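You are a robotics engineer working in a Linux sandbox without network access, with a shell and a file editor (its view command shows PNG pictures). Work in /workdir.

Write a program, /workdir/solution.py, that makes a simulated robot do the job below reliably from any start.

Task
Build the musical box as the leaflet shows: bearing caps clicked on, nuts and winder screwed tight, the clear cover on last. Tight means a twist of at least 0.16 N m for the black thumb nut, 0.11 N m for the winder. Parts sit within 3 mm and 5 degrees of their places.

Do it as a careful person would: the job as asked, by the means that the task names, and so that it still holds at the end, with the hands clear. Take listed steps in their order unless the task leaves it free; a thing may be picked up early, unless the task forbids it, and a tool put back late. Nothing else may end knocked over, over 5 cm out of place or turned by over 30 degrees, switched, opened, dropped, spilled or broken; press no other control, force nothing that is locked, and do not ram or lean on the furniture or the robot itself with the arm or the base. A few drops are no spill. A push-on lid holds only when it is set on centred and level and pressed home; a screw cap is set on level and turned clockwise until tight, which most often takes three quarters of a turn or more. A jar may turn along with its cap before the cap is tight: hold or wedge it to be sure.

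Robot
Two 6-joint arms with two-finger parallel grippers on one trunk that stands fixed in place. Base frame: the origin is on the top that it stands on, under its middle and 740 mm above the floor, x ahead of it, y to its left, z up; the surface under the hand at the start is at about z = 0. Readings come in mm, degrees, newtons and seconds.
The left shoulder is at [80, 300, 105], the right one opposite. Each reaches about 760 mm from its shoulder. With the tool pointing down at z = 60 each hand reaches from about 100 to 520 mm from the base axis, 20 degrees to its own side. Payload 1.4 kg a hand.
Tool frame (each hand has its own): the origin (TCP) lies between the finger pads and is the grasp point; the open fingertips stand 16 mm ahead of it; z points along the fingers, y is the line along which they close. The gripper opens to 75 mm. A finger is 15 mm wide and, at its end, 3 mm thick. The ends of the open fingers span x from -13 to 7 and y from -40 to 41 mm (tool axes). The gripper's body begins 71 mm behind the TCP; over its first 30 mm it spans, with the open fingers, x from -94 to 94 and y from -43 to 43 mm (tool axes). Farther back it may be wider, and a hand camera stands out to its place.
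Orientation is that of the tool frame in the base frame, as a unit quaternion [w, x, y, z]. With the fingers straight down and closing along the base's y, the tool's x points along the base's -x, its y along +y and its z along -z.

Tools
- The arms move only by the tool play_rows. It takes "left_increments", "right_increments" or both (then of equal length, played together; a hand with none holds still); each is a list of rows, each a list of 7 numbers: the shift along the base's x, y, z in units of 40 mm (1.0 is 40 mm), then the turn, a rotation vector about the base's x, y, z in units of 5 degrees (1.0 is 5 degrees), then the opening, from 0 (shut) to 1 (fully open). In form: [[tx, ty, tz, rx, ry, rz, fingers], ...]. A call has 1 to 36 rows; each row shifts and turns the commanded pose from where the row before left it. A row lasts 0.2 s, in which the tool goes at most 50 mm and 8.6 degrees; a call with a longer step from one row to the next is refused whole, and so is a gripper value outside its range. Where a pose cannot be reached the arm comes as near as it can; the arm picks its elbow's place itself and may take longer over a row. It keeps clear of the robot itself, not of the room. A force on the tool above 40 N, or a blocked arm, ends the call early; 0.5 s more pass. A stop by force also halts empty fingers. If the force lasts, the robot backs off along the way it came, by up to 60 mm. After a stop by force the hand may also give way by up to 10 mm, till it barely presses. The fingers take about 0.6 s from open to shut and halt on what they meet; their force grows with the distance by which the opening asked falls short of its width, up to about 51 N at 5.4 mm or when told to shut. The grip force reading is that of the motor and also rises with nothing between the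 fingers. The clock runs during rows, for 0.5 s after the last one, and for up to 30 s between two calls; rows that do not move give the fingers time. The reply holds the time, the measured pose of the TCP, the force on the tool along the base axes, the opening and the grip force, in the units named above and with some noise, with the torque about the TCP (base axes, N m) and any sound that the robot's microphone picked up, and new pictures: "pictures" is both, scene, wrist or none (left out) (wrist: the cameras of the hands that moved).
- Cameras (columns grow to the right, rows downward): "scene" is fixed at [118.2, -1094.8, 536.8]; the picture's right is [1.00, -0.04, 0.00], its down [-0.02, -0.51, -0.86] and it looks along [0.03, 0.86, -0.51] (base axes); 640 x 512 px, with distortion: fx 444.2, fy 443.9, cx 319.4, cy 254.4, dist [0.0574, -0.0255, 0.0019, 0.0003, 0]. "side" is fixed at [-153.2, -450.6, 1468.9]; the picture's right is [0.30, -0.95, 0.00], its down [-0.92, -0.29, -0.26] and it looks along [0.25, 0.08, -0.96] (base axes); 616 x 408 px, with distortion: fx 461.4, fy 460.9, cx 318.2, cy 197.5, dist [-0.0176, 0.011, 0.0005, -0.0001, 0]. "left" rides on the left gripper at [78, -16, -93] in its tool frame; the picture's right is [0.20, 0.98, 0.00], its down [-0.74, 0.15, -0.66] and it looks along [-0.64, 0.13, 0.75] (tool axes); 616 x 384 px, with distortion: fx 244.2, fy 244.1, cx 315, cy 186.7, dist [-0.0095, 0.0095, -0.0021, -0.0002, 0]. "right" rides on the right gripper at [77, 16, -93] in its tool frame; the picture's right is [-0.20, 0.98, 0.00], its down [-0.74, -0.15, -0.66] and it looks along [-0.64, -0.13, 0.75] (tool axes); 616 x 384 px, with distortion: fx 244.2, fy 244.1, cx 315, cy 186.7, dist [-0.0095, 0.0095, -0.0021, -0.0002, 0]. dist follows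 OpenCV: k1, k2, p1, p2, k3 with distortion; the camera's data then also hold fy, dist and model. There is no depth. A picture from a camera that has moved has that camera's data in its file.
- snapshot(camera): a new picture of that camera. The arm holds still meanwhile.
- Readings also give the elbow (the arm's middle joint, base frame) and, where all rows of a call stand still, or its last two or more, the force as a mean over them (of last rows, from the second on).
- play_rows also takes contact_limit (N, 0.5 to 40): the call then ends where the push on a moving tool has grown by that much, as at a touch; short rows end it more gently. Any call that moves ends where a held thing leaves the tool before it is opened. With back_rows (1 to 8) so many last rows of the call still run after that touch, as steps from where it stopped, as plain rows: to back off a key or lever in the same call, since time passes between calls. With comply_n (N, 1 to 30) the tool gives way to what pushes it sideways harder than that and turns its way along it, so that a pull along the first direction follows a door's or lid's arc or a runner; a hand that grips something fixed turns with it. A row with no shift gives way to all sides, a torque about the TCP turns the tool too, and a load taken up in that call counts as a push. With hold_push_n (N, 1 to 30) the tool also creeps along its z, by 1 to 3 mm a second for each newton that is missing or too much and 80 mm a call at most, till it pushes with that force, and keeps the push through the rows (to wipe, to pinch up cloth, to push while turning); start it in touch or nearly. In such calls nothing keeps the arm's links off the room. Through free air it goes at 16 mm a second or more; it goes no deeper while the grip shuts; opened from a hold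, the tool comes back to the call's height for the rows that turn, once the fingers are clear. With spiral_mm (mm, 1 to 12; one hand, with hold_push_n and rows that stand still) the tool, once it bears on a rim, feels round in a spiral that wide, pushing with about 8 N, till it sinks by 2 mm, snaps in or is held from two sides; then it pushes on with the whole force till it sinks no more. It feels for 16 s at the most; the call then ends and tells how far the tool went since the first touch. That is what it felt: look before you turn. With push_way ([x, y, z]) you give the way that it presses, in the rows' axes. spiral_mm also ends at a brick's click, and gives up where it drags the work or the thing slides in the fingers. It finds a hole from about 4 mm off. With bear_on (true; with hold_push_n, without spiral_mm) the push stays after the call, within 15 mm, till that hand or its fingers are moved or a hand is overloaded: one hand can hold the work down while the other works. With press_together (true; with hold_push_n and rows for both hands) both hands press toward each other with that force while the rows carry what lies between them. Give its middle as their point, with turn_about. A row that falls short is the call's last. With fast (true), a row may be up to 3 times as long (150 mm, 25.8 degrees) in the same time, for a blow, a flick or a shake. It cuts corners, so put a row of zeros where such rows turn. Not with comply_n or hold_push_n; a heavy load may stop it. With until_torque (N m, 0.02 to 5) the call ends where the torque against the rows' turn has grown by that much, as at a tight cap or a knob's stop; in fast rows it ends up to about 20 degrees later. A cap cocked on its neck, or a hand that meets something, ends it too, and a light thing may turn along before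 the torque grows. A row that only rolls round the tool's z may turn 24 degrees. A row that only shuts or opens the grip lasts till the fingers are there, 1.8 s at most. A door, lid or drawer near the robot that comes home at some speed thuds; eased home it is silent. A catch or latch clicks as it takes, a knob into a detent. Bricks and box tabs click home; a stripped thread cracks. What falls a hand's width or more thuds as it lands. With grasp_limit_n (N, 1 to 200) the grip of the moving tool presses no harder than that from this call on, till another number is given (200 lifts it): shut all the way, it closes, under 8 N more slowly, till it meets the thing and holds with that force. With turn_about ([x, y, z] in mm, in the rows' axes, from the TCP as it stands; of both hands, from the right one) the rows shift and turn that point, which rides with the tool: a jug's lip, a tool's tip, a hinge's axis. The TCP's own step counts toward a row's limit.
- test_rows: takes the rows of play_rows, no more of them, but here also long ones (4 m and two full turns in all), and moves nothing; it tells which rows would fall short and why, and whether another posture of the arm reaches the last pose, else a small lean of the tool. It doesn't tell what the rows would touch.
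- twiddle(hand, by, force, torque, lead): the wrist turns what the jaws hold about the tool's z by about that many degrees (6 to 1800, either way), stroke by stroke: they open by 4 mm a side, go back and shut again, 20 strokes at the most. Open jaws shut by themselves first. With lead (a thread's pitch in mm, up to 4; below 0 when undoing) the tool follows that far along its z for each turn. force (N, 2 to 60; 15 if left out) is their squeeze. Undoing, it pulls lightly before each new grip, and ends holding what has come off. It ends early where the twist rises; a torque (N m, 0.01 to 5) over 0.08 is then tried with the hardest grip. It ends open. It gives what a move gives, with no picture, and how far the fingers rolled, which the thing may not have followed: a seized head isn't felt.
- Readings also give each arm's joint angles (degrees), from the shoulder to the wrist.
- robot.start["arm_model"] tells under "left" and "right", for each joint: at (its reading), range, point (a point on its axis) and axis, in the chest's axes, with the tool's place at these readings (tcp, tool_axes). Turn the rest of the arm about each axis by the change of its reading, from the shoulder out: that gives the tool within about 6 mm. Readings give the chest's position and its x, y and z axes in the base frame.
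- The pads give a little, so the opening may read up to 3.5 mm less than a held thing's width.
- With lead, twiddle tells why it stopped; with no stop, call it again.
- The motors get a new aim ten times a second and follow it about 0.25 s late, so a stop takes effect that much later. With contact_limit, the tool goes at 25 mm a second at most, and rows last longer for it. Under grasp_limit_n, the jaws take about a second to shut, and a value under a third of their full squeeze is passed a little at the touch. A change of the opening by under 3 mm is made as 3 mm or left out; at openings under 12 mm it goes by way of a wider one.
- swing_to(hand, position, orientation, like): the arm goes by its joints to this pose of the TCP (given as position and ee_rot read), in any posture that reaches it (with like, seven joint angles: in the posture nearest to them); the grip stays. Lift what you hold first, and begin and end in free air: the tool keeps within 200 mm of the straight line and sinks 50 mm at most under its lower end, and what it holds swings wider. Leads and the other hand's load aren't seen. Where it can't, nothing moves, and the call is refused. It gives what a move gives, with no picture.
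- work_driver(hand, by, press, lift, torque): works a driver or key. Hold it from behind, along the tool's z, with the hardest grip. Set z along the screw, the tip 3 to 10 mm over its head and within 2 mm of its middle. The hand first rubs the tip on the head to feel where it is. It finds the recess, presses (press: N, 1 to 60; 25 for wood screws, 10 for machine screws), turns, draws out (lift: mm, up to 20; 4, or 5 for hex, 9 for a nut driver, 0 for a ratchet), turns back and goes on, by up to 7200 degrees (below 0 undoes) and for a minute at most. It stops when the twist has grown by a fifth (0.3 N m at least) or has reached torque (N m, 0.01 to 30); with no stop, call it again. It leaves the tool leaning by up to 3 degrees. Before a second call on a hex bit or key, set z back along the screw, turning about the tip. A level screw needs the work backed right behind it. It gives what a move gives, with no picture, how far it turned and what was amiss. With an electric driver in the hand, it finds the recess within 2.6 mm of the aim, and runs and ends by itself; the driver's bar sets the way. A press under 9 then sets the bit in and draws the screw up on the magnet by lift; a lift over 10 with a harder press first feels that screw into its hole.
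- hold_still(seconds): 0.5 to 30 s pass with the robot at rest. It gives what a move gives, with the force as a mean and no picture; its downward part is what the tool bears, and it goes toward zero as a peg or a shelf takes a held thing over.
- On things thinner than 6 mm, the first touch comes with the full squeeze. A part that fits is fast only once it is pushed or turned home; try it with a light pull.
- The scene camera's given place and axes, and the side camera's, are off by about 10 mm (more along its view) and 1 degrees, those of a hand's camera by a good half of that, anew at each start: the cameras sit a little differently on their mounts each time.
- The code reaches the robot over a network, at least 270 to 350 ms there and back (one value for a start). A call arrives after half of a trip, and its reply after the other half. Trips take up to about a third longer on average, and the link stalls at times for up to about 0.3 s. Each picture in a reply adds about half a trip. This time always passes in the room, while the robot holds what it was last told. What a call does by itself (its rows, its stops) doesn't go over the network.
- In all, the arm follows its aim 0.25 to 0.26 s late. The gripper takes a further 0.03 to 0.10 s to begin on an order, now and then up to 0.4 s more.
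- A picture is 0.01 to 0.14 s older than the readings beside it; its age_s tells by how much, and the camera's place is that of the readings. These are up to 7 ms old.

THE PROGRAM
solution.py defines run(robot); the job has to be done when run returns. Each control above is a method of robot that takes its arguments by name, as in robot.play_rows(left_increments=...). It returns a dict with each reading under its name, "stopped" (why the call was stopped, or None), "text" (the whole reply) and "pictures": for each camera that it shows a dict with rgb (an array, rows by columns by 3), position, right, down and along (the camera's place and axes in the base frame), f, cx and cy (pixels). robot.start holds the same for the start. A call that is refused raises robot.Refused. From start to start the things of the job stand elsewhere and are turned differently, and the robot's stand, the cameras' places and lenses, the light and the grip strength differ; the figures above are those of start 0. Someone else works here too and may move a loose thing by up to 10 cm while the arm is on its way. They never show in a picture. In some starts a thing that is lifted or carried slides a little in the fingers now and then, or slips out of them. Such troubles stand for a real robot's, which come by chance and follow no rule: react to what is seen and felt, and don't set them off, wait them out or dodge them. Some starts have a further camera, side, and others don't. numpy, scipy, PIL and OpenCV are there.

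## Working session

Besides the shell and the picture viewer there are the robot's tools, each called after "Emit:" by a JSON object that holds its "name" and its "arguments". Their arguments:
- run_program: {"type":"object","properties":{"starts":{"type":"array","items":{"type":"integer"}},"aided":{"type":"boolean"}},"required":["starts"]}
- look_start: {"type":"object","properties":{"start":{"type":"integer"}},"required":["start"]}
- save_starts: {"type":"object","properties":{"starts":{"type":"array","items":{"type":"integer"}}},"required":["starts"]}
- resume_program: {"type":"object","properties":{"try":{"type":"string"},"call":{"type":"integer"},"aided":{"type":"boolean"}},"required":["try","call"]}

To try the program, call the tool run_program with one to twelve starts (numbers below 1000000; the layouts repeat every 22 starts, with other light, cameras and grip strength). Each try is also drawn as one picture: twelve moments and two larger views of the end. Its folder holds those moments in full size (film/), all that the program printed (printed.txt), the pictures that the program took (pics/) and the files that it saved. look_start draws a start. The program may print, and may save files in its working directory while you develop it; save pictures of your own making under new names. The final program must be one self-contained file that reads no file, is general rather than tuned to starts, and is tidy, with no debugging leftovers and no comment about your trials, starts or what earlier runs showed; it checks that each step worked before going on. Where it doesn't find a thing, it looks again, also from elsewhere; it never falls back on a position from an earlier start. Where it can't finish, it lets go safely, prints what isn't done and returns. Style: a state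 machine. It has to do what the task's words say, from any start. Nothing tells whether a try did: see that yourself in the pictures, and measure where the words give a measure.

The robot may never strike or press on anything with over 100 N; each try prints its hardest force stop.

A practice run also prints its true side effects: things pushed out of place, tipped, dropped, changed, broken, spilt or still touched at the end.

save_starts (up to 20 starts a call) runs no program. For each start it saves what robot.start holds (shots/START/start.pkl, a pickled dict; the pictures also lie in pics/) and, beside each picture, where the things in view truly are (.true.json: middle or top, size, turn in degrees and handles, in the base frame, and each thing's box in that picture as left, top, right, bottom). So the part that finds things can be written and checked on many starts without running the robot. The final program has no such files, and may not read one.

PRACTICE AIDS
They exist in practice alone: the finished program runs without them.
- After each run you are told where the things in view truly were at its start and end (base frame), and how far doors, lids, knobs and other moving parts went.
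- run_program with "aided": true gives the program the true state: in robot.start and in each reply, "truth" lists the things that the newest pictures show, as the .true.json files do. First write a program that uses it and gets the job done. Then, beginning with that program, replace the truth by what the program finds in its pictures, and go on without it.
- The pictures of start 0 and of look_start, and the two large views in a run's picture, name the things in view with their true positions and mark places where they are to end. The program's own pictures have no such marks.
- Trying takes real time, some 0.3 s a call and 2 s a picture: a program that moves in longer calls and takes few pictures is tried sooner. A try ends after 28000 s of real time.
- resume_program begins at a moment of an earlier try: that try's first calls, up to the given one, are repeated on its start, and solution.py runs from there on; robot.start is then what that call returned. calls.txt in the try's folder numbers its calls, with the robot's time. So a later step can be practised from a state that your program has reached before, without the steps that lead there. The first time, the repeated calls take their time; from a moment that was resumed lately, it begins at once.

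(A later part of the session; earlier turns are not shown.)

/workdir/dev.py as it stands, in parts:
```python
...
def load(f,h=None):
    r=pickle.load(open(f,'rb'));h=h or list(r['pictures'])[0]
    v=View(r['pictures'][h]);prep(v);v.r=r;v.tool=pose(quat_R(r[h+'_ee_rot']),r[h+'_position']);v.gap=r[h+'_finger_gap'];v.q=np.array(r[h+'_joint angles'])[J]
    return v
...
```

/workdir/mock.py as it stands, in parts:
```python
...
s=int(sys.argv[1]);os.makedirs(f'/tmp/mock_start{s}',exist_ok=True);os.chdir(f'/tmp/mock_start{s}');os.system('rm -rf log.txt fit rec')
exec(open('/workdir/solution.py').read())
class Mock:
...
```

Emit:
{"name": "run_program", "arguments": {"starts": [0,5,7,8,19], "aided": true}}

```text
start 0: the program crashed; ended at 16 s after 5 calls; force stops 0; side effects: none; picture: runs/009_start0/film.png
truly, at the start (base frame, mm): pinned cylinder middle [12.0, -473.0, 15.0], turned -144.0 degrees; steel comb middle [375.0, -400.0, 17.0], turned -90.0 degrees; copper clamp bar middle [436.0, -400.0, 16.0], turned -90.0 degrees; spring barrel middle [143.0, -504.0, 11.0], turned 92.0 degrees; governor wheel middle [359.0, -519.0, 9.0], turned 63.0 degrees; air brake middle [383.0, -308.0, 12.0], turned -179.0 degrees; clear cover middle [442.0, -123.0, 50.0], turned -89.0 degrees; bearing cap middle [300.0, -350.0, 5.0], turned -164.0 degrees; bearing cap middle [303.0, -402.0, 5.0], turned 122.0 degrees; black thumb nut middle [74.0, -601.0, 7.0], turned 31.0 degrees; black thumb nut middle [477.0, -471.0, 7.0], turned 171.0 degrees; winder middle [391.0, -599.0, 6.0], turned -48.0 degrees; front strip middle [403.0, 310.0, 12.0], turned -90.0 degrees; fall board middle [447.0, 310.0, 15.0], turned -90.0 degrees; black piano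 key middle [358.0, 285.0, 15.0], turned -180.0 degrees; black piano key middle [316.0, 285.0, 15.0], turned -180.0 degrees
truly, at the end (base frame, mm): pinned cylinder middle [12.0, -473.0, 15.0], turned -144.0 degrees; steel comb middle [375.0, -400.0, 17.0], turned -90.0 degrees; copper clamp bar middle [436.0, -400.0, 16.0], turned -90.0 degrees; spring barrel middle [143.0, -504.0, 11.0], turned 92.0 degrees; governor wheel middle [359.0, -519.0, 9.0], turned 63.0 degrees; air brake middle [383.0, -308.0, 12.0], turned -179.0 degrees; clear cover middle [442.0, -123.0, 50.0], turned -89.0 degrees; bearing cap middle [300.0, -350.0, 5.0], turned -164.0 degrees; bearing cap middle [303.0, -402.0, 5.0], turned 122.0 degrees; black thumb nut middle [74.0, -601.0, 7.0], turned 31.0 degrees; black thumb nut middle [477.0, -471.0, 7.0], turned 171.0 degrees; winder middle [391.0, -599.0, 6.0], turned -48.0 degrees; musical box base middle [275.0, -160.0, 37.0], turned -90.0 degrees; black piano key middle [232.0, 285.0, 15.0], turned -180.0 degrees; black piano key middle [190.0, 285.0, 15.0], turned -180.0 degrees; black piano key middle [274.0, 285.0, 15.0], turned -180.0 degrees
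Traceback (most recent call last):
  File "solution.py", line 1219, in run
    i=int(k=='cap1');k=k.rstrip('1');b=get(k);mark(H,k+str(i))
                                              ~~~~^^^^^^^^^^^^
  File "solution.py", line 1208, in mark
    def mark(H,name): log('MARK',name,DEV['calls']);pickle.dump((H,DEV['calls']),open(f'mark_{name}.pkl','wb'))
                                                    ~~~~~~~~~~~^^^^^^^^^^^^^^^^^^^^^^^^^^^^^^^^^^^^^^^^^^^^^^^^
_pickle.PicklingError: Can't pickle <class '<run_path>.Hands'>: import of module '<run_path>' failed

start 5: the program crashed; ended at 18 s after 5 calls; force stops 0; side effects: none; picture: runs/009_start5/film.png
truly, at the start (base frame, mm): pinned cylinder middle [314.0, -432.0, 15.0], turned 78.0 degrees; steel comb middle [429.0, -350.0, 17.0], turned -100.0 degrees; copper clamp bar middle [489.0, -360.0, 16.0], turned -100.0 degrees; spring barrel middle [165.0, -612.0, 11.0], turned -5.0 degrees; governor wheel middle [235.0, -501.0, 9.0], turned 169.0 degrees; air brake middle [452.0, -470.0, 12.0], turned 126.0 degrees; clear cover middle [448.0, -160.0, 50.0], turned -90.0 degrees; bearing cap middle [428.0, -550.0, 5.0], turned -15.0 degrees; bearing cap middle [152.0, -508.0, 5.0], turned 146.0 degrees; black thumb nut middle [355.0, -600.0, 7.0], turned 82.0 degrees; black thumb nut middle [302.0, -620.0, 7.0], turned 134.0 degrees; winder middle [141.0, -392.0, 6.0], turned 173.0 degrees; front strip middle [403.0, 310.0, 12.0], turned -90.0 degrees; fall board middle [447.0, 310.0, 15.0], turned -90.0 degrees; black piano key middle [358.0, 285.0, 15.0], turned -180.0 degrees; black piano key middle [316.0, 285.0, 15.0], turned -180.0 degrees
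truly, at the end (base frame, mm): pinned cylinder middle [314.0, -432.0, 15.0], turned 78.0 degrees; steel comb middle [429.0, -350.0, 17.0], turned -100.0 degrees; copper clamp bar middle [489.0, -360.0, 16.0], turned -100.0 degrees; spring barrel middle [165.0, -612.0, 11.0], turned -5.0 degrees; governor wheel middle [235.0, -501.0, 9.0], turned 169.0 degrees; air brake middle [452.0, -470.0, 12.0], turned 126.0 degrees; clear cover middle [448.0, -160.0, 50.0], turned -90.0 degrees; bearing cap middle [428.0, -550.0, 5.0], turned -15.0 degrees; bearing cap middle [152.0, -508.0, 5.0], turned 146.0 degrees; black thumb nut middle [355.0, -600.0, 7.0], turned 82.0 degrees; black thumb nut middle [302.0, -620.0, 7.0], turned 134.0 degrees; winder middle [141.0, -392.0, 6.0], turned 173.0 degrees; musical box base middle [275.0, -160.0, 37.0], turned -90.0 degrees; black piano key middle [232.0, 285.0, 15.0], turned -180.0 degrees; black piano key middle [274.0, 285.0, 15.0], turned -180.0 degrees; black piano key middle [190.0, 285.0, 15.0], turned -180.0 degrees
Traceback (most recent call last):
  File "solution.py", line 1219, in run
    i=int(k=='cap1');k=k.rstrip('1');b=get(k);mark(H,k+str(i))
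                                              ~~~~^^^^^^^^^^^^
  File "solution.py", line 1208, in mark
    def mark(H,name): log('MARK',name,DEV['calls']);pickle.dump((H,DEV['calls']),open(f'mark_{name}.pkl','wb'))
                                                    ~~~~~~~~~~~^^^^^^^^^^^^^^^^^^^^^^^^^^^^^^^^^^^^^^^^^^^^^^^^
_pickle.PicklingError: Can't pickle <class '<run_path>.Hands'>: import of module '<run_path>' failed

start 7: the program crashed; ended at 16 s after 5 calls; force stops 0; side effects: none; picture: runs/009_start7/film.png
truly, at the start (base frame, mm): pinned cylinder middle [244.0, -426.0, 20.0], turned -97.0 degrees; steel comb middle [346.0, -396.0, 17.0], turned -97.0 degrees; copper clamp bar middle [407.0, -403.0, 16.0], turned -97.0 degrees; spring barrel middle [91.0, -555.0, 11.0], turned 107.0 degrees; governor wheel middle [373.0, -511.0, 9.0], turned 114.0 degrees; air brake middle [220.0, -536.0, 12.0], turned -126.0 degrees; clear cover middle [439.0, -201.0, 50.0], turned -90.0 degrees; bearing cap middle [453.0, -464.0, 5.0], turned -1.0 degrees; bearing cap middle [160.0, -247.0, 5.0], turned -116.0 degrees; black thumb nut middle [273.0, -536.0, 7.0], turned 142.0 degrees; black thumb nut middle [313.0, -629.0, 7.0], turned 118.0 degrees; winder middle [352.0, -573.0, 6.0], turned -56.0 degrees; front strip middle [403.0, 310.0, 12.0], turned -90.0 degrees; fall board middle [447.0, 310.0, 15.0], turned -90.0 degrees; black piano key middle [358.0, 285.0, 15.0], turned -180.0 degrees; black piano key middle [316.0, 285.0, 15.0], turned -180.0 degrees
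truly, at the end (base frame, mm): pinned cylinder middle [244.0, -426.0, 20.0], turned -97.0 degrees; steel comb middle [346.0, -396.0, 17.0], turned -97.0 degrees; copper clamp bar middle [407.0, -403.0, 16.0], turned -97.0 degrees; spring barrel middle [91.0, -555.0, 11.0], turned 107.0 degrees; governor wheel middle [373.0, -511.0, 9.0], turned 114.0 degrees; air brake middle [220.0, -536.0, 12.0], turned -126.0 degrees; clear cover middle [439.0, -201.0, 50.0], turned -90.0 degrees; bearing cap middle [453.0, -464.0, 5.0], turned -1.0 degrees; bearing cap middle [160.0, -247.0, 5.0], turned -116.0 degrees; black thumb nut middle [273.0, -536.0, 7.0], turned 142.0 degrees; black thumb nut middle [313.0, -629.0, 7.0], turned 118.0 degrees; winder middle [352.0, -573.0, 6.0], turned -56.0 degrees; musical box base middle [275.0, -160.0, 37.0], turned -90.0 degrees; black piano key middle [232.0, 285.0, 15.0], turned -180.0 degrees; black piano key middle [274.0, 285.0, 15.0], turned -180.0 degrees; black piano key middle [190.0, 285.0, 15.0], turned -180.0 degrees
Traceback (most recent call last):
  File "solution.py", line 1219, in run
    i=int(k=='cap1');k=k.rstrip('1');b=get(k);mark(H,k+str(i))
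                                              ~~~~^^^^^^^^^^^^
  File "solution.py", line 1208, in mark
    def mark(H,name): log('MARK',name,DEV['calls']);pickle.dump((H,DEV['calls']),open(f'mark_{name}.pkl','wb'))
                                                    ~~~~~~~~~~~^^^^^^^^^^^^^^^^^^^^^^^^^^^^^^^^^^^^^^^^^^^^^^^^
_pickle.PicklingError: Can't pickle <class '<run_path>.Hands'>: import of module '<run_path>' failed

start 8: the program crashed; ended at 16 s after 5 calls; force stops 0; side effects: none; picture: runs/009_start8/film.png
truly, at the start (base frame, mm): pinned cylinder middle [108.0, -475.0, 15.0], turned 173.0 degrees; steel comb middle [374.0, -404.0, 17.0], turned -90.0 degrees; copper clamp bar middle [435.0, -404.0, 16.0], turned -90.0 degrees; spring barrel middle [112.0, -553.0, 11.0], turned -48.0 degrees; governor wheel middle [295.0, -411.0, 9.0], turned 112.0 degrees; air brake middle [392.0, -613.0, 12.0], turned -142.0 degrees; clear cover middle [440.0, -137.0, 50.0], turned -91.0 degrees; bearing cap middle [262.0, -550.0, 5.0], turned -60.0 degrees; bearing cap middle [482.0, -478.0, 5.0], turned 33.0 degrees; black thumb nut middle [300.0, -349.0, 7.0], turned -74.0 degrees; black thumb nut middle [219.0, -493.0, 7.0], turned 96.0 degrees; winder middle [453.0, -304.0, 6.0], turned -56.0 degrees; front strip middle [403.0, 310.0, 12.0], turned -90.0 degrees; fall board middle [447.0, 310.0, 15.0], turned -90.0 degrees; black piano key middle [358.0, 285.0, 15.0], turned -180.0 degrees; black piano key middle [316.0, 285.0, 15.0], turned -180.0 degrees
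truly, at the end (base frame, mm): pinned cylinder middle [108.0, -475.0, 15.0], turned 173.0 degrees; steel comb middle [374.0, -404.0, 17.0], turned -90.0 degrees; copper clamp bar middle [435.0, -404.0, 16.0], turned -90.0 degrees; spring barrel middle [112.0, -553.0, 11.0], turned -48.0 degrees; governor wheel middle [295.0, -411.0, 9.0], turned 112.0 degrees; air brake middle [392.0, -613.0, 12.0], turned -142.0 degrees; clear cover middle [440.0, -137.0, 50.0], turned -91.0 degrees; bearing cap middle [262.0, -550.0, 5.0], turned -60.0 degrees; bearing cap middle [482.0, -478.0, 5.0], turned 33.0 degrees; black thumb nut middle [300.0, -349.0, 7.0], turned -74.0 degrees; black thumb nut middle [219.0, -493.0, 7.0], turned 96.0 degrees; winder middle [453.0, -304.0, 6.0], turned -56.0 degrees; musical box base middle [275.0, -160.0, 37.0], turned -90.0 degrees; black piano key middle [232.0, 285.0, 15.0], turned -180.0 degrees; black piano key middle [274.0, 285.0, 15.0], turned -180.0 degrees; black piano key middle [190.0, 285.0, 15.0], turned -180.0 degrees
Traceback (most recent call last):
  File "solution.py", line 1219, in run
    i=int(k=='cap1');k=k.rstrip('1');b=get(k);mark(H,k+str(i))
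                                              ~~~~^^^^^^^^^^^^
  File "solution.py", line 1208, in mark
    def mark(H,name): log('MARK',name,DEV['calls']);pickle.dump((H,DEV['calls']),open(f'mark_{name}.pkl','wb'))
                                                    ~~~~~~~~~~~^^^^^^^^^^^^^^^^^^^^^^^^^^^^^^^^^^^^^^^^^^^^^^^^
_pickle.PicklingError: Can't pickle <class '<run_path>.Hands'>: import of module '<run_path>' failed

start 19: the program crashed; ended at 17 s after 5 calls; force stops 0; side effects: none; picture: runs/009_start19/film.png
truly, at the start (base frame, mm): pinned cylinder middle [367.0, -617.0, 15.0], turned -12.0 degrees; steel comb middle [374.0, -382.0, 17.0], turned -91.0 degrees; copper clamp bar middle [435.0, -383.0, 16.0], turned -91.0 degrees; spring barrel middle [233.0, -527.0, 11.0], turned 177.0 degrees; governor wheel middle [131.0, -382.0, 9.0], turned -153.0 degrees; air brake middle [447.0, -476.0, 12.0], turned -67.0 degrees; clear cover middle [441.0, -185.0, 50.0], turned -88.0 degrees; bearing cap middle [392.0, -479.0, 5.0], turned 153.0 degrees; bearing cap middle [288.0, -521.0, 5.0], turned 178.0 degrees; black thumb nut middle [167.0, -589.0, 7.0], turned 115.0 degrees; black thumb nut middle [165.0, -234.0, 7.0], turned 7.0 degrees; winder middle [289.0, -357.0, 6.0], turned 38.0 degrees; front strip middle [403.0, 310.0, 12.0], turned -90.0 degrees; fall board middle [447.0, 310.0, 15.0], turned -90.0 degrees; black piano key middle [358.0, 285.0, 15.0], turned -180.0 degrees; black piano key middle [316.0, 285.0, 15.0], turned -180.0 degrees
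truly, at the end (base frame, mm): pinned cylinder middle [367.0, -617.0, 15.0], turned -12.0 degrees; steel comb middle [374.0, -382.0, 17.0], turned -91.0 degrees; copper clamp bar middle [435.0, -383.0, 16.0], turned -91.0 degrees; spring barrel middle [233.0, -527.0, 11.0], turned 177.0 degrees; governor wheel middle [131.0, -382.0, 9.0], turned -153.0 degrees; air brake middle [447.0, -476.0, 12.0], turned -67.0 degrees; clear cover middle [441.0, -185.0, 50.0], turned -88.0 degrees; bearing cap middle [392.0, -479.0, 5.0], turned 153.0 degrees; bearing cap middle [288.0, -521.0, 5.0], turned 178.0 degrees; black thumb nut middle [167.0, -589.0, 7.0], turned 115.0 degrees; black thumb nut middle [165.0, -234.0, 7.0], turned 7.0 degrees; winder middle [289.0, -357.0, 6.0], turned 38.0 degrees; musical box base middle [275.0, -160.0, 37.0], turned -90.0 degrees; black piano key middle [232.0, 285.0, 15.0], turned -180.0 degrees; black piano key middle [274.0, 285.0, 15.0], turned -180.0 degrees; black piano key middle [316.0, 285.0, 15.0], turned -180.0 degrees
Traceback (most recent call last):
  File "solution.py", line 1219, in run
    i=int(k=='cap1');k=k.rstrip('1');b=get(k);mark(H,k+str(i))
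                                              ~~~~^^^^^^^^^^^^
  File "solution.py", line 1208, in mark
    def mark(H,name): log('MARK',name,DEV['calls']);pickle.dump((H,DEV['calls']),open(f'mark_{name}.pkl','wb'))
                                                    ~~~~~~~~~~~^^^^^^^^^^^^^^^^^^^^^^^^^^^^^^^^^^^^^^^^^^^^^^^^
_pickle.PicklingError: Can't pickle <class '<run_path>.Hands'>: import of module '<run_path>' failed
```

```bash
cd /workdir && cat > mk.sh <<'E'
#!/bin/sh
cat src/[a-y]_*.py "$@" > devsol.py
printf 'import sys\nsys.path.insert(0, "/workdir")\nfrom devsol import run\n' > solution.py
E
./mk.sh devhook.py exp2.py; sed -i "s#^exec(open('/workdir/solution.py').read())#sys.path.insert(0,'/workdir');from devsol import *#" mock.py; python3 mock.py 5 | tail -3; cut -c1-220 runs/009_start0/log.txt; python3 -c "
import pickle;r=pickle.load(open('runs/009_start0/rec/0005.pkl','rb'))[2];print(r['text'][:1500])"
```

```text
5 calls 31 t 72.70000000000029 cpu 6.892671346664429
fingers True
fingers True
#1 t3 l  n5 [-165.9  102.    45.2    1.1   -3.6   29.8]  -> p [233.8, 400.3, 170.2] F [0.1, 0.1, -0.8] M [-0.04, -0.02, 0.0] gap 74.9 0.0  
#2 t5 r  n5 [-144.2   68.     4.     1.9   -7.5   30.4] {'pictures': 'wrist'} -> p [254.4, -231.2, 134.5] F [0.4, 0.7, 1.0] M [-0.02, -0.01, 0.0] gap 74.9 0.0  
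sight base True sup 0.65 con 0.60 share 0.78 surp 1.8 [ 4.97 10.34  4.79  2.77 -0.77 -4.21]
#3 t8 r  n6 [-10.8  77.7   2.9   3.9  -3.9 -33.9] {'pictures': 'wrist'} -> p [244.0, -151.9, 137.0] F [-1.0, -1.6, 0.0] M [0.01, 0.03, -0.02] gap 74.9 0.0  
sight base True sup 0.65 con 0.62 share 0.84 surp 2.0 [-0.53  2.59 -0.53  0.64 -0.1  -0.07]
#4 t11 r  n11 [ 4.2 47.6  0.9  4.2 -5.1 74.3] {'pictures': 'wrist'} -> p [248.7, -105.8, 138.4] F [-0.9, -0.4, -0.4] M [0.03, 0.0, -0.02] gap 74.9 0.0  
sight base True sup 0.71 con 0.58 share 0.44 surp 1.7 [-1.37  1.33 -0.47  0.27  0.39  0.07]
#5 t16 r  n15 [   8.   -88.8   -1.8   -6.9   14.5 -103.5] {'pictures': 'wrist'} -> p [255.8, -193.3, 137.2] F [-0.9, 1.0, -0.7] M [0.05, 0.0, 0.06] gap 74.9 0.0  
sight base True sup 0.64 con 0.68 share 0.73 surp 2.3 [ 0.07 -0.47 -0.27  0.03 -0.31 -0.36]
MARK cylinder0 5
t: 15.5
left_position: [233.1, 399.9, 170.1]
left_ee_rot: [0.033, -0.256, 0.966, 0.01]
left_ft_force: [0.5, 0.2, 0.2]
left_torque: [-0.02, 0.02, -0.01]
left_finger_gap: 74.9
left_grasp_force: 0.1
left_joint angles: [-29.9, -8.9, 0.0, 101.9, 83.0, 90.1, -0.2]
left_elbow: [41.9, 289.9, 366.0]
right_position: [255.8, -193.3, 137.2]
right_ee_rot: [0.047, 0.29, 0.956, 0.014]
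right_ft_force: [-0.9, 1.0, -0.7]
right_torque: [0.05, 0.0, 0.06]
right_finger_gap: 74.9
right_grasp_force: 0.0
right_joint angles: [20.9, -10.3, 0.0, 110.6, 74.5, 92.1, 54.6]
right_elbow: [35.1, -310.1, 365.0]
right joints allow a turn about the tool's z of: [60.0, -190.0]
chest position: [0.0, 0.2, 104.9]
chest axes: [[1.0, 0.0, 0.0], [0.0, 1.0, 0.0], [0.0, 0.0, 1.0]]
```

Emit:
{"name": "run_program", "arguments": {"starts": [0,5,7,8,19], "aided": true}}

```text
start 0: the program ran to its end; ended at 230 s after 106 calls; force stops 0; side effects: none; picture: runs/010_start0/film.png
truly, at the start (base frame, mm): pinned cylinder middle [12.0, -473.0, 15.0], turned -144.0 degrees; steel comb middle [375.0, -400.0, 17.0], turned -90.0 degrees; copper clamp bar middle [436.0, -400.0, 16.0], turned -90.0 degrees; spring barrel middle [143.0, -504.0, 11.0], turned 92.0 degrees; governor wheel middle [359.0, -519.0, 9.0], turned 63.0 degrees; air brake middle [383.0, -308.0, 12.0], turned -179.0 degrees; clear cover middle [442.0, -123.0, 50.0], turned -89.0 degrees; bearing cap middle [300.0, -350.0, 5.0], turned -164.0 degrees; bearing cap middle [303.0, -402.0, 5.0], turned 122.0 degrees; black thumb nut middle [74.0, -601.0, 7.0], turned 31.0 degrees; black thumb nut middle [477.0, -471.0, 7.0], turned 171.0 degrees; winder middle [391.0, -599.0, 6.0], turned -48.0 degrees; front strip middle [403.0, 310.0, 12.0], turned -90.0 degrees; fall board middle [447.0, 310.0, 15.0], turned -90.0 degrees; black piano key middle [358.0, 285.0, 15.0], turned -180.0 degrees; black piano key middle [316.0, 285.0, 15.0], turned -180.0 degrees
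truly, at the end (base frame, mm): pinned cylinder middle [297.0, -163.0, 58.0], turned 90.0 degrees; steel comb middle [254.0, -164.0, 56.0], turned -90.0 degrees; copper clamp bar middle [436.0, -400.0, 16.0], turned -90.0 degrees; spring barrel middle [143.0, -504.0, 11.0], turned 92.0 degrees; governor wheel middle [359.0, -519.0, 9.0], turned 63.0 degrees; air brake middle [383.0, -308.0, 12.0], turned -179.0 degrees; clear cover middle [442.0, -123.0, 50.0], turned -89.0 degrees; bearing cap middle [199.0, -487.0, 5.0], turned -91.0 degrees; bearing cap middle [297.0, -227.0, 65.0], turned -89.0 degrees; black thumb nut middle [74.0, -601.0, 7.0], turned 31.0 degrees; black thumb nut middle [477.0, -471.0, 7.0], turned 171.0 degrees; winder middle [391.0, -599.0, 6.0], turned -48.0 degrees; musical box base middle [275.0, -160.0, 37.0], turned -90.0 degrees; black piano key middle [232.0, 285.0, 15.0], turned -180.0 degrees; black piano key middle [190.0, 285.0, 15.0], turned -180.0 degrees; black piano key middle [274.0, 285.0, 15.0], turned -180.0 degrees

start 5: the program ran to its end; ended at 95 s after 35 calls; force stops 0; side effects: none; picture: runs/010_start5/film.png
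truly, at the start (base frame, mm): pinned cylinder middle [314.0, -432.0, 15.0], turned 78.0 degrees; steel comb middle [429.0, -350.0, 17.0], turned -100.0 degrees; copper clamp bar middle [489.0, -360.0, 16.0], turned -100.0 degrees; spring barrel middle [165.0, -612.0, 11.0], turned -5.0 degrees; governor wheel middle [235.0, -501.0, 9.0], turned 169.0 degrees; air brake middle [452.0, -470.0, 12.0], turned 126.0 degrees; clear cover middle [448.0, -160.0, 50.0], turned -90.0 degrees; bearing cap middle [428.0, -550.0, 5.0], turned -15.0 degrees; bearing cap middle [152.0, -508.0, 5.0], turned 146.0 degrees; black thumb nut middle [355.0, -600.0, 7.0], turned 82.0 degrees; black thumb nut middle [302.0, -620.0, 7.0], turned 134.0 degrees; winder middle [141.0, -392.0, 6.0], turned 173.0 degrees; front strip middle [403.0, 310.0, 12.0], turned -90.0 degrees; fall board middle [447.0, 310.0, 15.0], turned -90.0 degrees; black piano key middle [358.0, 285.0, 15.0], turned -180.0 degrees; black piano key middle [316.0, 285.0, 15.0], turned -180.0 degrees
truly, at the end (base frame, mm): pinned cylinder middle [314.0, -432.0, 15.0], turned 78.0 degrees; steel comb middle [429.0, -350.0, 17.0], turned -100.0 degrees; copper clamp bar middle [489.0, -360.0, 16.0], turned -100.0 degrees; spring barrel middle [165.0, -612.0, 11.0], turned -5.0 degrees; governor wheel middle [235.0, -501.0, 9.0], turned 169.0 degrees; air brake middle [452.0, -470.0, 12.0], turned 126.0 degrees; clear cover middle [448.0, -160.0, 50.0], turned -90.0 degrees; bearing cap middle [428.0, -550.0, 5.0], turned -15.0 degrees; bearing cap middle [152.0, -508.0, 5.0], turned 146.0 degrees; black thumb nut middle [272.0, -151.0, 41.0], turned -82.0 degrees; black thumb nut middle [302.0, -620.0, 7.0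], turned 134.0 degrees; winder middle [141.0, -392.0, 6.0], turned 173.0 degrees; musical box base middle [275.0, -160.0, 37.0], turned -90.0 degrees; black piano key middle [232.0, 285.0, 15.0], turned -180.0 degrees; black piano key middle [190.0, 285.0, 15.0], turned -180.0 degrees; black piano key middle [274.0, 285.0, 15.0], turned -180.0 degrees

start 7: the program ran to its end; ended at 61 s after 27 calls; force stops 0; side effects: mb key is still touched; picture: runs/010_start7/film.png
truly, at the start (base frame, mm): pinned cylinder middle [244.0, -426.0, 20.0], turned -97.0 degrees; steel comb middle [346.0, -396.0, 17.0], turned -97.0 degrees; copper clamp bar middle [407.0, -403.0, 16.0], turned -97.0 degrees; spring barrel middle [91.0, -555.0, 11.0], turned 107.0 degrees; governor wheel middle [373.0, -511.0, 9.0], turned 114.0 degrees; air brake middle [220.0, -536.0, 12.0], turned -126.0 degrees; clear cover middle [439.0, -201.0, 50.0], turned -90.0 degrees; bearing cap middle [453.0, -464.0, 5.0], turned -1.0 degrees; bearing cap middle [160.0, -247.0, 5.0], turned -116.0 degrees; black thumb nut middle [273.0, -536.0, 7.0], turned 142.0 degrees; black thumb nut middle [313.0, -629.0, 7.0], turned 118.0 degrees; winder middle [352.0, -573.0, 6.0], turned -56.0 degrees; front strip middle [403.0, 310.0, 12.0], turned -90.0 degrees; fall board middle [447.0, 310.0, 15.0], turned -90.0 degrees; black piano key middle [358.0, 285.0, 15.0], turned -180.0 degrees; black piano key middle [316.0, 285.0, 15.0], turned -180.0 degrees
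truly, at the end (base frame, mm): pinned cylinder middle [244.0, -426.0, 20.0], turned -97.0 degrees; steel comb middle [346.0, -396.0, 17.0], turned -97.0 degrees; copper clamp bar middle [407.0, -403.0, 16.0], turned -97.0 degrees; spring barrel middle [251.0, -70.0, 45.0], turned 68.0 degrees; governor wheel middle [373.0, -511.0, 9.0], turned 114.0 degrees; air brake middle [220.0, -536.0, 12.0], turned -126.0 degrees; clear cover middle [439.0, -201.0, 50.0], turned -90.0 degrees; bearing cap middle [453.0, -464.0, 5.0], turned -1.0 degrees; bearing cap middle [160.0, -247.0, 5.0], turned -116.0 degrees; black thumb nut middle [273.0, -536.0, 7.0], turned 142.0 degrees; black thumb nut middle [313.0, -629.0, 7.0], turned 118.0 degrees; winder middle [351.0, -572.0, 33.0], turned -56.0 degrees; comb rest middle [366.0, -398.0, 7.0], turned -97.0 degrees; cylinder rest middle [244.0, -428.0, 7.0], turned -97.0 degrees; black piano key middle [232.0, 285.0, 15.0], turned -180.0 degrees; black piano key middle [274.0, 285.0, 15.0], turned -180.0 degrees
setback winder no free way for the arm

start 8: the program ran to its end; ended at 128 s after 52 calls; force stops 0; side effects: none; picture: runs/010_start8/film.png
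truly, at the start (base frame, mm): pinned cylinder middle [108.0, -475.0, 15.0], turned 173.0 degrees; steel comb middle [374.0, -404.0, 17.0], turned -90.0 degrees; copper clamp bar middle [435.0, -404.0, 16.0], turned -90.0 degrees; spring barrel middle [112.0, -553.0, 11.0], turned -48.0 degrees; governor wheel middle [295.0, -411.0, 9.0], turned 112.0 degrees; air brake middle [392.0, -613.0, 12.0], turned -142.0 degrees; clear cover middle [440.0, -137.0, 50.0], turned -91.0 degrees; bearing cap middle [262.0, -550.0, 5.0], turned -60.0 degrees; bearing cap middle [482.0, -478.0, 5.0], turned 33.0 degrees; black thumb nut middle [300.0, -349.0, 7.0], turned -74.0 degrees; black thumb nut middle [219.0, -493.0, 7.0], turned 96.0 degrees; winder middle [453.0, -304.0, 6.0], turned -56.0 degrees; front strip middle [403.0, 310.0, 12.0], turned -90.0 degrees; fall board middle [447.0, 310.0, 15.0], turned -90.0 degrees; black piano key middle [358.0, 285.0, 15.0], turned -180.0 degrees; black piano key middle [316.0, 285.0, 15.0], turned -180.0 degrees
truly, at the end (base frame, mm): pinned cylinder middle [108.0, -475.0, 15.0], turned 173.0 degrees; steel comb middle [374.0, -404.0, 17.0], turned -90.0 degrees; copper clamp bar middle [435.0, -404.0, 16.0], turned -90.0 degrees; spring barrel middle [112.0, -553.0, 11.0], turned -48.0 degrees; governor wheel middle [297.0, -252.0, 43.0], turned 178.0 degrees; air brake middle [253.0, -252.0, 49.0], turned 89.0 degrees; clear cover middle [276.0, -159.0, 74.0], turned -90.0 degrees; bearing cap middle [262.0, -550.0, 5.0], turned -60.0 degrees; bearing cap middle [482.0, -478.0, 5.0], turned 33.0 degrees; black thumb nut middle [300.0, -349.0, 7.0], turned -74.0 degrees; black thumb nut middle [219.0, -493.0, 7.0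], turned 96.0 degrees; winder middle [453.0, -304.0, 6.0], turned -56.0 degrees; musical box base middle [275.0, -160.0, 37.0], turned -90.0 degrees; black piano key middle [232.0, 285.0, 15.0], turned -180.0 degrees; black piano key middle [274.0, 285.0, 15.0], turned -180.0 degrees; black piano key middle [190.0, 285.0, 15.0], turned -180.0 degrees

start 19: the program ran to its end; ended at 133 s after 55 calls; force stops 0; side effects: none; picture: runs/010_start19/film.png
truly, at the start (base frame, mm): pinned cylinder middle [367.0, -617.0, 15.0], turned -12.0 degrees; steel comb middle [374.0, -382.0, 17.0], turned -91.0 degrees; copper clamp bar middle [435.0, -383.0, 16.0], turned -91.0 degrees; spring barrel middle [233.0, -527.0, 11.0], turned 177.0 degrees; governor wheel middle [131.0, -382.0, 9.0], turned -153.0 degrees; air brake middle [447.0, -476.0, 12.0], turned -67.0 degrees; clear cover middle [441.0, -185.0, 50.0], turned -88.0 degrees; bearing cap middle [392.0, -479.0, 5.0], turned 153.0 degrees; bearing cap middle [288.0, -521.0, 5.0], turned 178.0 degrees; black thumb nut middle [167.0, -589.0, 7.0], turned 115.0 degrees; black thumb nut middle [165.0, -234.0, 7.0], turned 7.0 degrees; winder middle [289.0, -357.0, 6.0], turned 38.0 degrees; front strip middle [403.0, 310.0, 12.0], turned -90.0 degrees; fall board middle [447.0, 310.0, 15.0], turned -90.0 degrees; black piano key middle [358.0, 285.0, 15.0], turned -180.0 degrees; black piano key middle [316.0, 285.0, 15.0], turned -180.0 degrees
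truly, at the end (base frame, mm): pinned cylinder middle [367.0, -617.0, 15.0], turned -12.0 degrees; steel comb middle [254.0, -166.0, 56.0], turned -90.0 degrees; copper clamp bar middle [239.0, -164.0, 61.0], turned 90.0 degrees; spring barrel middle [233.0, -527.0, 11.0], turned 177.0 degrees; governor wheel middle [131.0, -382.0, 9.0], turned -153.0 degrees; air brake middle [447.0, -476.0, 12.0], turned -67.0 degrees; clear cover middle [441.0, -185.0, 50.0], turned -88.0 degrees; bearing cap middle [392.0, -479.0, 5.0], turned 153.0 degrees; bearing cap middle [288.0, -521.0, 5.0], turned 178.0 degrees; black thumb nut middle [261.0, -123.0, 70.0], turned -60.0 degrees; black thumb nut middle [165.0, -234.0, 7.0], turned 7.0 degrees; winder middle [289.0, -357.0, 6.0], turned 38.0 degrees; musical box base middle [275.0, -160.0, 37.0], turned -90.0 degrees; black piano key middle [232.0, 285.0, 15.0], turned -180.0 degrees; black piano key middle [274.0, 285.0, 15.0], turned -180.0 degrees; black piano key middle [316.0, 285.0, 15.0], turned -180.0 degrees
```

```bash
cd /workdir; sed -n '/MARK nut0 /,$p' runs/010_start5/log.txt | cut -c1-420
```

```text
MARK nut0 5
== take nut right 0 True
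#6 t22 r  n16 [  97.4 -401.5  -91.2    4.2    0.8 -113.6] {'pictures': 'wrist'} -> p [354.2, -602.7, 44.2] F [-1.0, 1.0, -0.8] M [-0.01, -0.03, -0.01] gap 37.0 0.0  
sight nut True sup 0.80 con 0.82 share 0.67 surp 2.2 [ 2.13 -4.64  9.02 -0.88  0.76  1.26]
#7 t24 r  n2 [ 3.6  3.6 -9.3 -0.4 -1.1  1.5] {'pictures': 'wrist'} -> p [358.5, -600.2, 34.0] F [-1.0, 0.0, 0.4] M [-0.03, -0.03, -0.04] gap 37.0 0.1  
sight nut True sup 0.81 con 0.79 share 0.67 surp 1.6 [ 0.18 -0.58  0.1  -0.19 -0.06  0.72]
#8 t26 r  n2 [-0.2  1.1 -1.  -0.3 -0.2  0.9]  -> p [357.2, -598.9, 31.6] F [0.5, -0.8, 1.1] M [0.02, 0.0, 0.01] gap 37.0 0.0  
#9 t27 r  n2 [ 1.1 -0.2  1.4 -0.2 -0.1  0.1]  -> p [358.4, -598.3, 33.5] F [0.0, -0.1, 0.3] M [-0.02, 0.04, 0.0] gap 37.0 0.1  
#10 t28 r  n3 [-0.1 -0.9 -9.5 -0.2 -0.1 -0.1] {'contact_limit': 8.0} -> p [358.8, -599.1, 26.4] F [-0.5, 0.0, 0.8] M [-0.01, 0.0, 0.0] gap 37.0 0.0  
#11 t30 r  n2 [-0.5 -0.2 -4.4  0.4  0.1 -0.1] {'contact_limit': 8.0} -> p [357.7, -599.1, 22.4] F [0.5, 0.3, 0.3] M [-0.03, 0.01, -0.03] gap 37.0 0.0  
take off [ 0.37  0.51  0.39  0.02  0.12 -0.  ]
#12 t31 r  n1 [0. 0. 0. 0. 0. 0.]  -> p [358.1, -599.2, 21.7] F [-0.7, 0.7, -0.9] M [-0.02, -0.01, -0.03] gap 22.1 49.5  
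gap 22.1 width 23
#13 t32 r  n3 [-0.   0.5 30.   0.  -0.   0. ] {'pictures': 'wrist'} -> p [357.8, -599.8, 48.9] F [0.8, 0.1, 0.0] M [0.0, -0.01, -0.04] gap 22.1 50.5  
sight nut True sup 0.85 con 0.24 share 0.40 surp 1.0 [ 0.66  0.12  0.65 -0.29  0.03 -0.02]
truth [([355.0, -601.0, 33.0], 82.0, 1, [27.0, 40.0]), ([302.0, -620.0, 7.0], 134.0, 0, [0.0, 13.0])] believed [ 355.04 -600.51   33.71]
#14 t38 r  n19 [-117.3  465.5   56.    -3.5    0.1  126. ] {'pictures': 'wrist'} -> p [239.2, -136.0, 107.2] F [0.4, 0.0, -0.3] M [0.0, 0.03, -0.02] gap 22.1 49.8  
sight nut True sup 0.78 con 0.00 share 0.39 surp 0.5 [-0.08  0.03 -0.05  0.03  0.34 -0.  ]
sight base True sup 0.67 con 0.67 share 0.84 surp 1.5 [-0.89 -0.13  0.1   0.2   0.26 -0.09]
#15 t40 r  n2 [  1.    1.3 -12.1  -0.   -0.2   0.2] {'pictures': 'wrist'} -> p [240.5, -135.0, 96.0] F [-0.2, -0.1, 0.3] M [-0.03, 0.04, 0.0] gap 22.1 49.7  
sight nut True sup 0.74 con 0.00 share 0.40 surp 0.4 [-0.03  0.05 -0.01  0.05  0.13  0.02]
sight base True sup 0.68 con 0.67 share 0.81 surp 1.4 [-0.39  0.25  0.11  0.08  0.02 -0.01]
#16 t42 r  n2 [-0.5  0.3 -2.9 -0.2 -0.3 -0.2]  -> p [240.3, -134.0, 93.4] F [1.2, 0.2, 3.9] M [0.0, -0.01, 0.0] gap 22.1 50.4  
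#17 t43 r  n2 [-0.3 -0.7 -0.3 -0.   0.2 -0.3]  -> p [240.3, -134.2, 93.2] F [1.6, 0.5, 7.5] M [0.0, 0.01, 0.0] gap 22.1 50.0  
#18 t44 r  n2 [-0.3 -0.5 -0.1 -0.   0.2 -0.1]  -> p [240.3, -134.2, 93.2] F [2.0, -0.3, 7.3] M [0.01, -0.01, 0.02] gap 22.1 50.0  
truth [([243.0, -134.0, 80.0], -152.0, 1, [73.0, 87.0]), ([302.0, -620.0, 7.0], 134.0, 0, [0.0, 13.0])] believed [ 238.78 -133.76   82.58]
  offset nut [ 0.35  0.47 13.79] [ 0.01 -0.15  0.09]
#19 t46 r  n5 [-0.3 -0.5 -7.1 -0.   0.2 -0.1] {'contact_limit': 6} -> p [239.4, -134.5, 93.5] F [-0.4, -0.3, 0.7] M [-0.03, -0.01, 0.02] gap 22.1 50.0 STOP stopped in row 3 (right hand): the force on the tool changed by as much as was asked; the commanded pose now lies on the row's line, as far along as the tool got stopped in row 3 (right hand): the force on the tool changed by as much as was asked; the commanded po
  offset nut [-0.59  0.18 14.1 ] [ 0.03 -0.04  0.09]
#20 t47 r  n6 [ -0.1   0.  -16.1  -0.    0.    0. ] {'contact_limit': 6} -> p [238.5, -134.1, 93.4] F [-0.2, 0.5, -0.3] M [-0.02, 0.02, -0.01] gap 22.1 49.9 STOP stopped in row 2 (right hand): the force on the tool changed by as much as was asked; the commanded pose now lies on the row's line, as far along as the tool got stopped in row 2 (right hand): the force on the tool changed by as much as was asked; the comman
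  offset nut [-1.53  0.56 13.99] [-0.07  0.09 -0.04]
#21 t48 r  n1 [0. 0. 0. 0. 0. 0.] {'pictures': 'wrist'} -> p [238.9, -134.0, 93.6] F [-0.5, -0.3, 0.0] M [0.03, 0.01, 0.0] gap 22.1 50.4  
truth [([241.0, -134.0, 80.0], -152.0, 1, [73.0, 87.0]), ([302.0, -620.0, 7.0], 134.0, 0, [0.0, 13.0])]
MARK nut0in 21
#22 t68 r twiddle n0  {'hand': 'right', 'by': 360, 'force': 25, 'lead': 1.0} -> p [241.9, -133.0, 90.5] F [-0.5, -0.3, 1.1] M [0.02, 0.02, 0.02] gap 0.0 28.3 STOP the grip shut on nothing fingers rolled: 40.0 | strokes: 1 | stopped: the grip shut on nothing
  offset nut [ 2.23  0.28 11.22] [ -1.07   0.59 139.94]
#23 t69 r  n1 [0. 0. 0. 0. 0. 0.] {'pictures': 'wrist'} -> p [241.9, -133.0, 90.5] F [-1.1, -0.3, 0.9] M [-0.02, -0.01, 0.02] gap 0.0 27.9  
truth [([272.0, -151.0, 41.0], -82.0, 180, [34.0, 47.0]), ([302.0, -620.0, 7.0], 134.0, 0, [0.0, 13.0])]
#24 t72 r twiddle n0  {'hand': 'right', 'by': 720, 'force': 25, 'lead': 1.0, 'torque': 0.2} -> p [241.9, -133.0, 90.5] F [-0.2, -0.3, -0.4] M [-0.01, -0.04, 0.02] gap 0.0 28.1 STOP the jaws are shut, and hold nothing fingers rolled: 0.0 | strokes: 0 | stopped: the jaws are shut, and hold nothing
  offset nut [ 2.25  0.31 11.22] [ -1.09   0.45 139.94]
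#25 t73 r  n1 [0. 0. 0. 0. 0. 0.] {'pictures': 'wrist'} -> p [241.9, -133.0, 90.5] F [-0.2, -0.2, -0.6] M [0.0, 0.0, 0.02] gap 0.0 28.2  
truth [([272.0, -151.0, 41.0], -82.0, 180, [34.0, 47.0]), ([302.0, -620.0, 7.0], 134.0, 0, [0.0, 13.0])]
#26 t75 r  n2 [0. 0. 0. 0. 0. 0.]  -> p [241.9, -133.0, 90.5] F [0.6, -0.9, -0.1] M [-0.01, -0.01, -0.01] gap 6.0 0.0  
#27 t76 r  n3 [ 0.2 -0.1 30.   0.  -0.  -0. ] {'pictures': 'wrist'} -> p [242.9, -132.8, 120.2] F [-0.4, 0.0, -0.3] M [0.0, 0.01, 0.0] gap 6.0 0.0  
sight base True sup 0.67 con 0.69 share 0.46 surp 1.2 [ 0.35 -0.59  0.69 -0.23 -0.26  0.04]
truth [([272.0, -151.0, 41.0], -82.0, 180, [34.0, 47.0]), ([302.0, -620.0, 7.0], 134.0, 0, [0.0, 13.0])]
sight nut True sup 0.41 con 0.00 share 0.65 surp 1.8 [ 3.25  1.71 -4.78 -0.73  2.66 -0.43]
  offset nut [ 3.57  0.76 -4.69] [-0.    2.75 -0.42]
spot [120. -80.]
pitch 0 lowest 0.0
#28 t80 r  n9 [-118.1   54.3  -86.9    2.2    3.6  -50. ]  -> p [125.4, -79.3, 33.0] F [-0.4, -0.2, -0.1] M [-0.02, 0.01, 0.0] gap 30.0 0.0  
#29 t83 r  n21 [ -0.9   1.  -39.6  -0.1   0.3  -0.2] {'contact_limit': 5, 'pictures': 'wrist'} -> p [124.5, -78.5, 18.2] F [0.4, 0.0, 0.9] M [0.05, 0.01, 0.0] gap 30.0 0.1 STOP stopped in row 10 (right hand): the force on the tool changed by as much as was asked; the commanded pose now lies on the row's line, as far along as the tool got stopped in row 10 (right hand): the force on the tool changed by as much as was 
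touch 0 2.921957559884646 2.921957559884646 0.2540474088011238
#30 t85 r  n2 [ 0.2 -0.1 29.9  0.  -0.  -0. ]  -> p [125.5, -77.9, 48.8] F [0.2, 0.5, 0.0] M [0.02, 0.0, -0.02] gap 30.0 0.0  
pitch 52 lowest -10.410946816039818
#31 t87 r  n8 [ -2.6  -8.   -6.5  50.2 -13.7  -0.3]  -> p [121.9, -89.1, 46.6] F [0.6, 0.7, 0.8] M [0.01, -0.01, -0.02] gap 30.0 0.0  right hand out of reach, approached as far as the arm can: row 6 (row 6: the arm would meet the robot's body; short by 1.0 mm and 4.0 degrees)
#32 t92 r  n24 [  0.6   3.1 -44.2  11.3  -3.6   0.1] {'contact_limit': 5, 'pictures': 'wrist'} -> p [121.7, -88.4, 46.1] F [-0.3, -0.4, 0.5] M [0.01, 0.0, -0.02] gap 30.0 0.0  
touch 52 30.906787001204556 30.906787001204556 40.23855961451207
#33 t95 r  n2 [ 0.2 -0.  30.   0.  -0.  -0. ]  -> p [123.1, -90.3, 75.0] F [-0.5, -0.1, -0.6] M [-0.02, 0.01, -0.03] gap 30.0 0.0  
pitch -42 lowest -13.953437632702991
the arm does not reach there
pitch -36 lowest -2.5874066535963447
the arm does not reach there
```

```bash
cd /workdir && sed -n '/MARK nut0 /,$p' runs/010_start19/log.txt | cut -c1-420 | tail -32
```

```text
#44 t92 r  n4 [ 0.3  0.4 30.  -0.   0.   0. ] {'pictures': 'wrist'} -> p [169.1, -582.1, 48.9] F [0.4, -0.6, -0.3] M [0.0, 0.04, 0.0] gap 22.0 54.9  
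sight nut True sup 0.81 con 0.95 share 0.41 surp 0.9 [-0.8  -0.02 -0.26 -0.01  0.78  0.01]
truth [([167.0, -589.0, 35.0], 115.0, 0, [28.0, 42.0]), ([165.0, -234.0, 7.0], 7.0, 0, [0.0, 13.0])] believed [ 165.03 -587.5    35.26]
#45 t98 r  n15 [ 73.2 445.2  56.4  -1.7  -0.8   4.6] {'pictures': 'wrist'} -> p [242.6, -138.6, 107.6] F [-0.2, -1.3, 0.3] M [-0.04, 0.0, 0.01] gap 22.0 55.2  
sight nut True sup 0.80 con 0.00 share 0.41 surp 0.5 [-0.16  0.05  0.07  0.09  0.33  0.02]
sight base True sup 0.64 con 0.72 share 0.74 surp 2.4 [ 0.26 -0.86  0.46  0.13  0.25 -0.03]
#46 t99 r  n2 [  0.4   0.7 -12.2   0.3  -0.1   0.1] {'pictures': 'wrist'} -> p [243.0, -137.7, 94.3] F [0.0, 0.1, 1.0] M [-0.03, 0.0, 0.0] gap 22.0 55.2  
sight nut True sup 0.80 con 0.00 share 0.41 surp 0.3 [-0.12  0.05  0.1   0.13  0.15  0.04]
sight base True sup 0.65 con 0.67 share 0.71 surp 2.4 [ 0.21  0.5  -0.29  0.14  0.16 -0.07]
truth [([241.0, -132.0, 81.0], 119.0, 1, [75.0, 88.0]), ([165.0, -234.0, 7.0], 7.0, 0, [0.0, 13.0])] believed [ 239.14 -132.83   83.41]
  offset nut [-0.33 -0.17 14.68] [-0.13  0.1  -0.09]
#47 t101 r  n6 [ 0.3  0.1 -8.   0.1 -0.1  0.1] {'contact_limit': 6} -> p [242.9, -137.6, 92.5] F [-0.6, -0.5, -0.1] M [0.03, 0.01, -0.02] gap 22.0 54.9 STOP stopped in row 4 (right hand): the force on the tool changed by as much as was asked; the commanded pose now lies on the row's line, as far along as the tool got stopped in row 4 (right hand): the force on the tool changed by as much as was asked; the commanded p
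  offset nut [-0.31 -0.01 12.92] [ 0.07 -0.19 -0.09]
#48 t103 r  n5 [ -0.1   0.  -14.9  -0.    0.    0. ] {'contact_limit': 6} -> p [242.6, -137.8, 92.5] F [-0.7, 0.1, -0.2] M [-0.01, 0.0, 0.04] gap 22.0 55.0 STOP stopped in row 2 (right hand): the force on the tool changed by as much as was asked; the commanded pose now lies on the row's line, as far along as the tool got stopped in row 2 (right hand): the force on the tool changed by as much as was asked; the command
  offset nut [-0.64 -0.25 12.91] [-0.07 -0.11 -0.09]
#49 t104 r  n1 [0. 0. 0. 0. 0. 0.] {'pictures': 'wrist'} -> p [242.6, -137.8, 92.5] F [-1.0, 0.4, -0.1] M [-0.02, -0.02, -0.04] gap 22.0 54.9  
truth [([241.0, -133.0, 80.0], 119.0, 1, [73.0, 87.0]), ([165.0, -234.0, 7.0], 7.0, 0, [0.0, 13.0])]
MARK nut0in 49
#50 t125 r twiddle n0  {'hand': 'right', 'by': 360, 'force': 25, 'lead': 1.0} -> p [244.0, -135.6, 90.0] F [0.1, -0.3, -0.7] M [0.05, 0.0, -0.04] gap 0.0 4.6 STOP the grip shut on nothing fingers rolled: 90.0 | strokes: 2 | stopped: the grip shut on nothing
  offset nut [ 2.27  0.93 11.58] [-1.5  -0.38 90.37]
#51 t126 r  n1 [0. 0. 0. 0. 0. 0.] {'pictures': 'wrist'} -> p [244.0, -135.6, 90.0] F [-0.2, -0.4, 0.5] M [-0.03, -0.02, 0.04] gap 0.0 3.9  
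truth [([261.0, -123.0, 70.0], -60.0, 90, [55.0, 85.0]), ([165.0, -234.0, 7.0], 7.0, 0, [0.0, 13.0])]
#52 t128 r twiddle n0  {'hand': 'right', 'by': 720, 'force': 25, 'lead': 1.0, 'torque': 0.2} -> p [244.0, -135.6, 90.0] F [0.5, 1.5, 0.8] M [-0.01, -0.01, 0.0] gap 0.0 4.2 STOP the jaws are shut, and hold nothing fingers rolled: 0.0 | strokes: 0 | stopped: the jaws are shut, and hold nothing
  offset nut [ 2.27  0.93 11.58] [-1.5  -0.38 90.37]
#53 t130 r  n1 [0. 0. 0. 0. 0. 0.] {'pictures': 'wrist'} -> p [244.0, -135.6, 90.0] F [0.3, -0.4, -0.3] M [-0.01, 0.02, -0.02] gap 0.0 4.9  
truth [([261.0, -123.0, 70.0], -60.0, 90, [55.0, 85.0]), ([165.0, -234.0, 7.0], 7.0, 0, [0.0, 13.0])]
#54 t131 r  n2 [0. 0. 0. 0. 0. 0.]  -> p [244.2, -135.0, 90.2] F [-0.6, 0.1, 0.2] M [0.03, 0.0, -0.01] gap 6.0 0.1  
#55 t133 r  n4 [ 0.2 -0.1 30.   0.   0.  -0. ] {'pictures': 'wrist'} -> p [244.5, -134.8, 119.3] F [0.4, 0.6, -0.4] M [-0.05, 0.02, -0.01] gap 6.0 0.0  
sight base True sup 0.67 con 0.62 share 0.35 surp 1.7 [-0.38 -0.63 -0.47  0.06  0.24  0.08]
truth [([261.0, -123.0, 70.0], -60.0, 90, [55.0, 85.0]), ([165.0, -234.0, 7.0], 7.0, 0, [0.0, 13.0])]
sight nut True sup 0.49 con 0.00 share 0.49 surp 2.1 [-1.47  1.17 -6.49  0.58  2.41  0.32]
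  offset nut [-1.81  0.23 -6.36] [-0.67  2.4   0.32]
```

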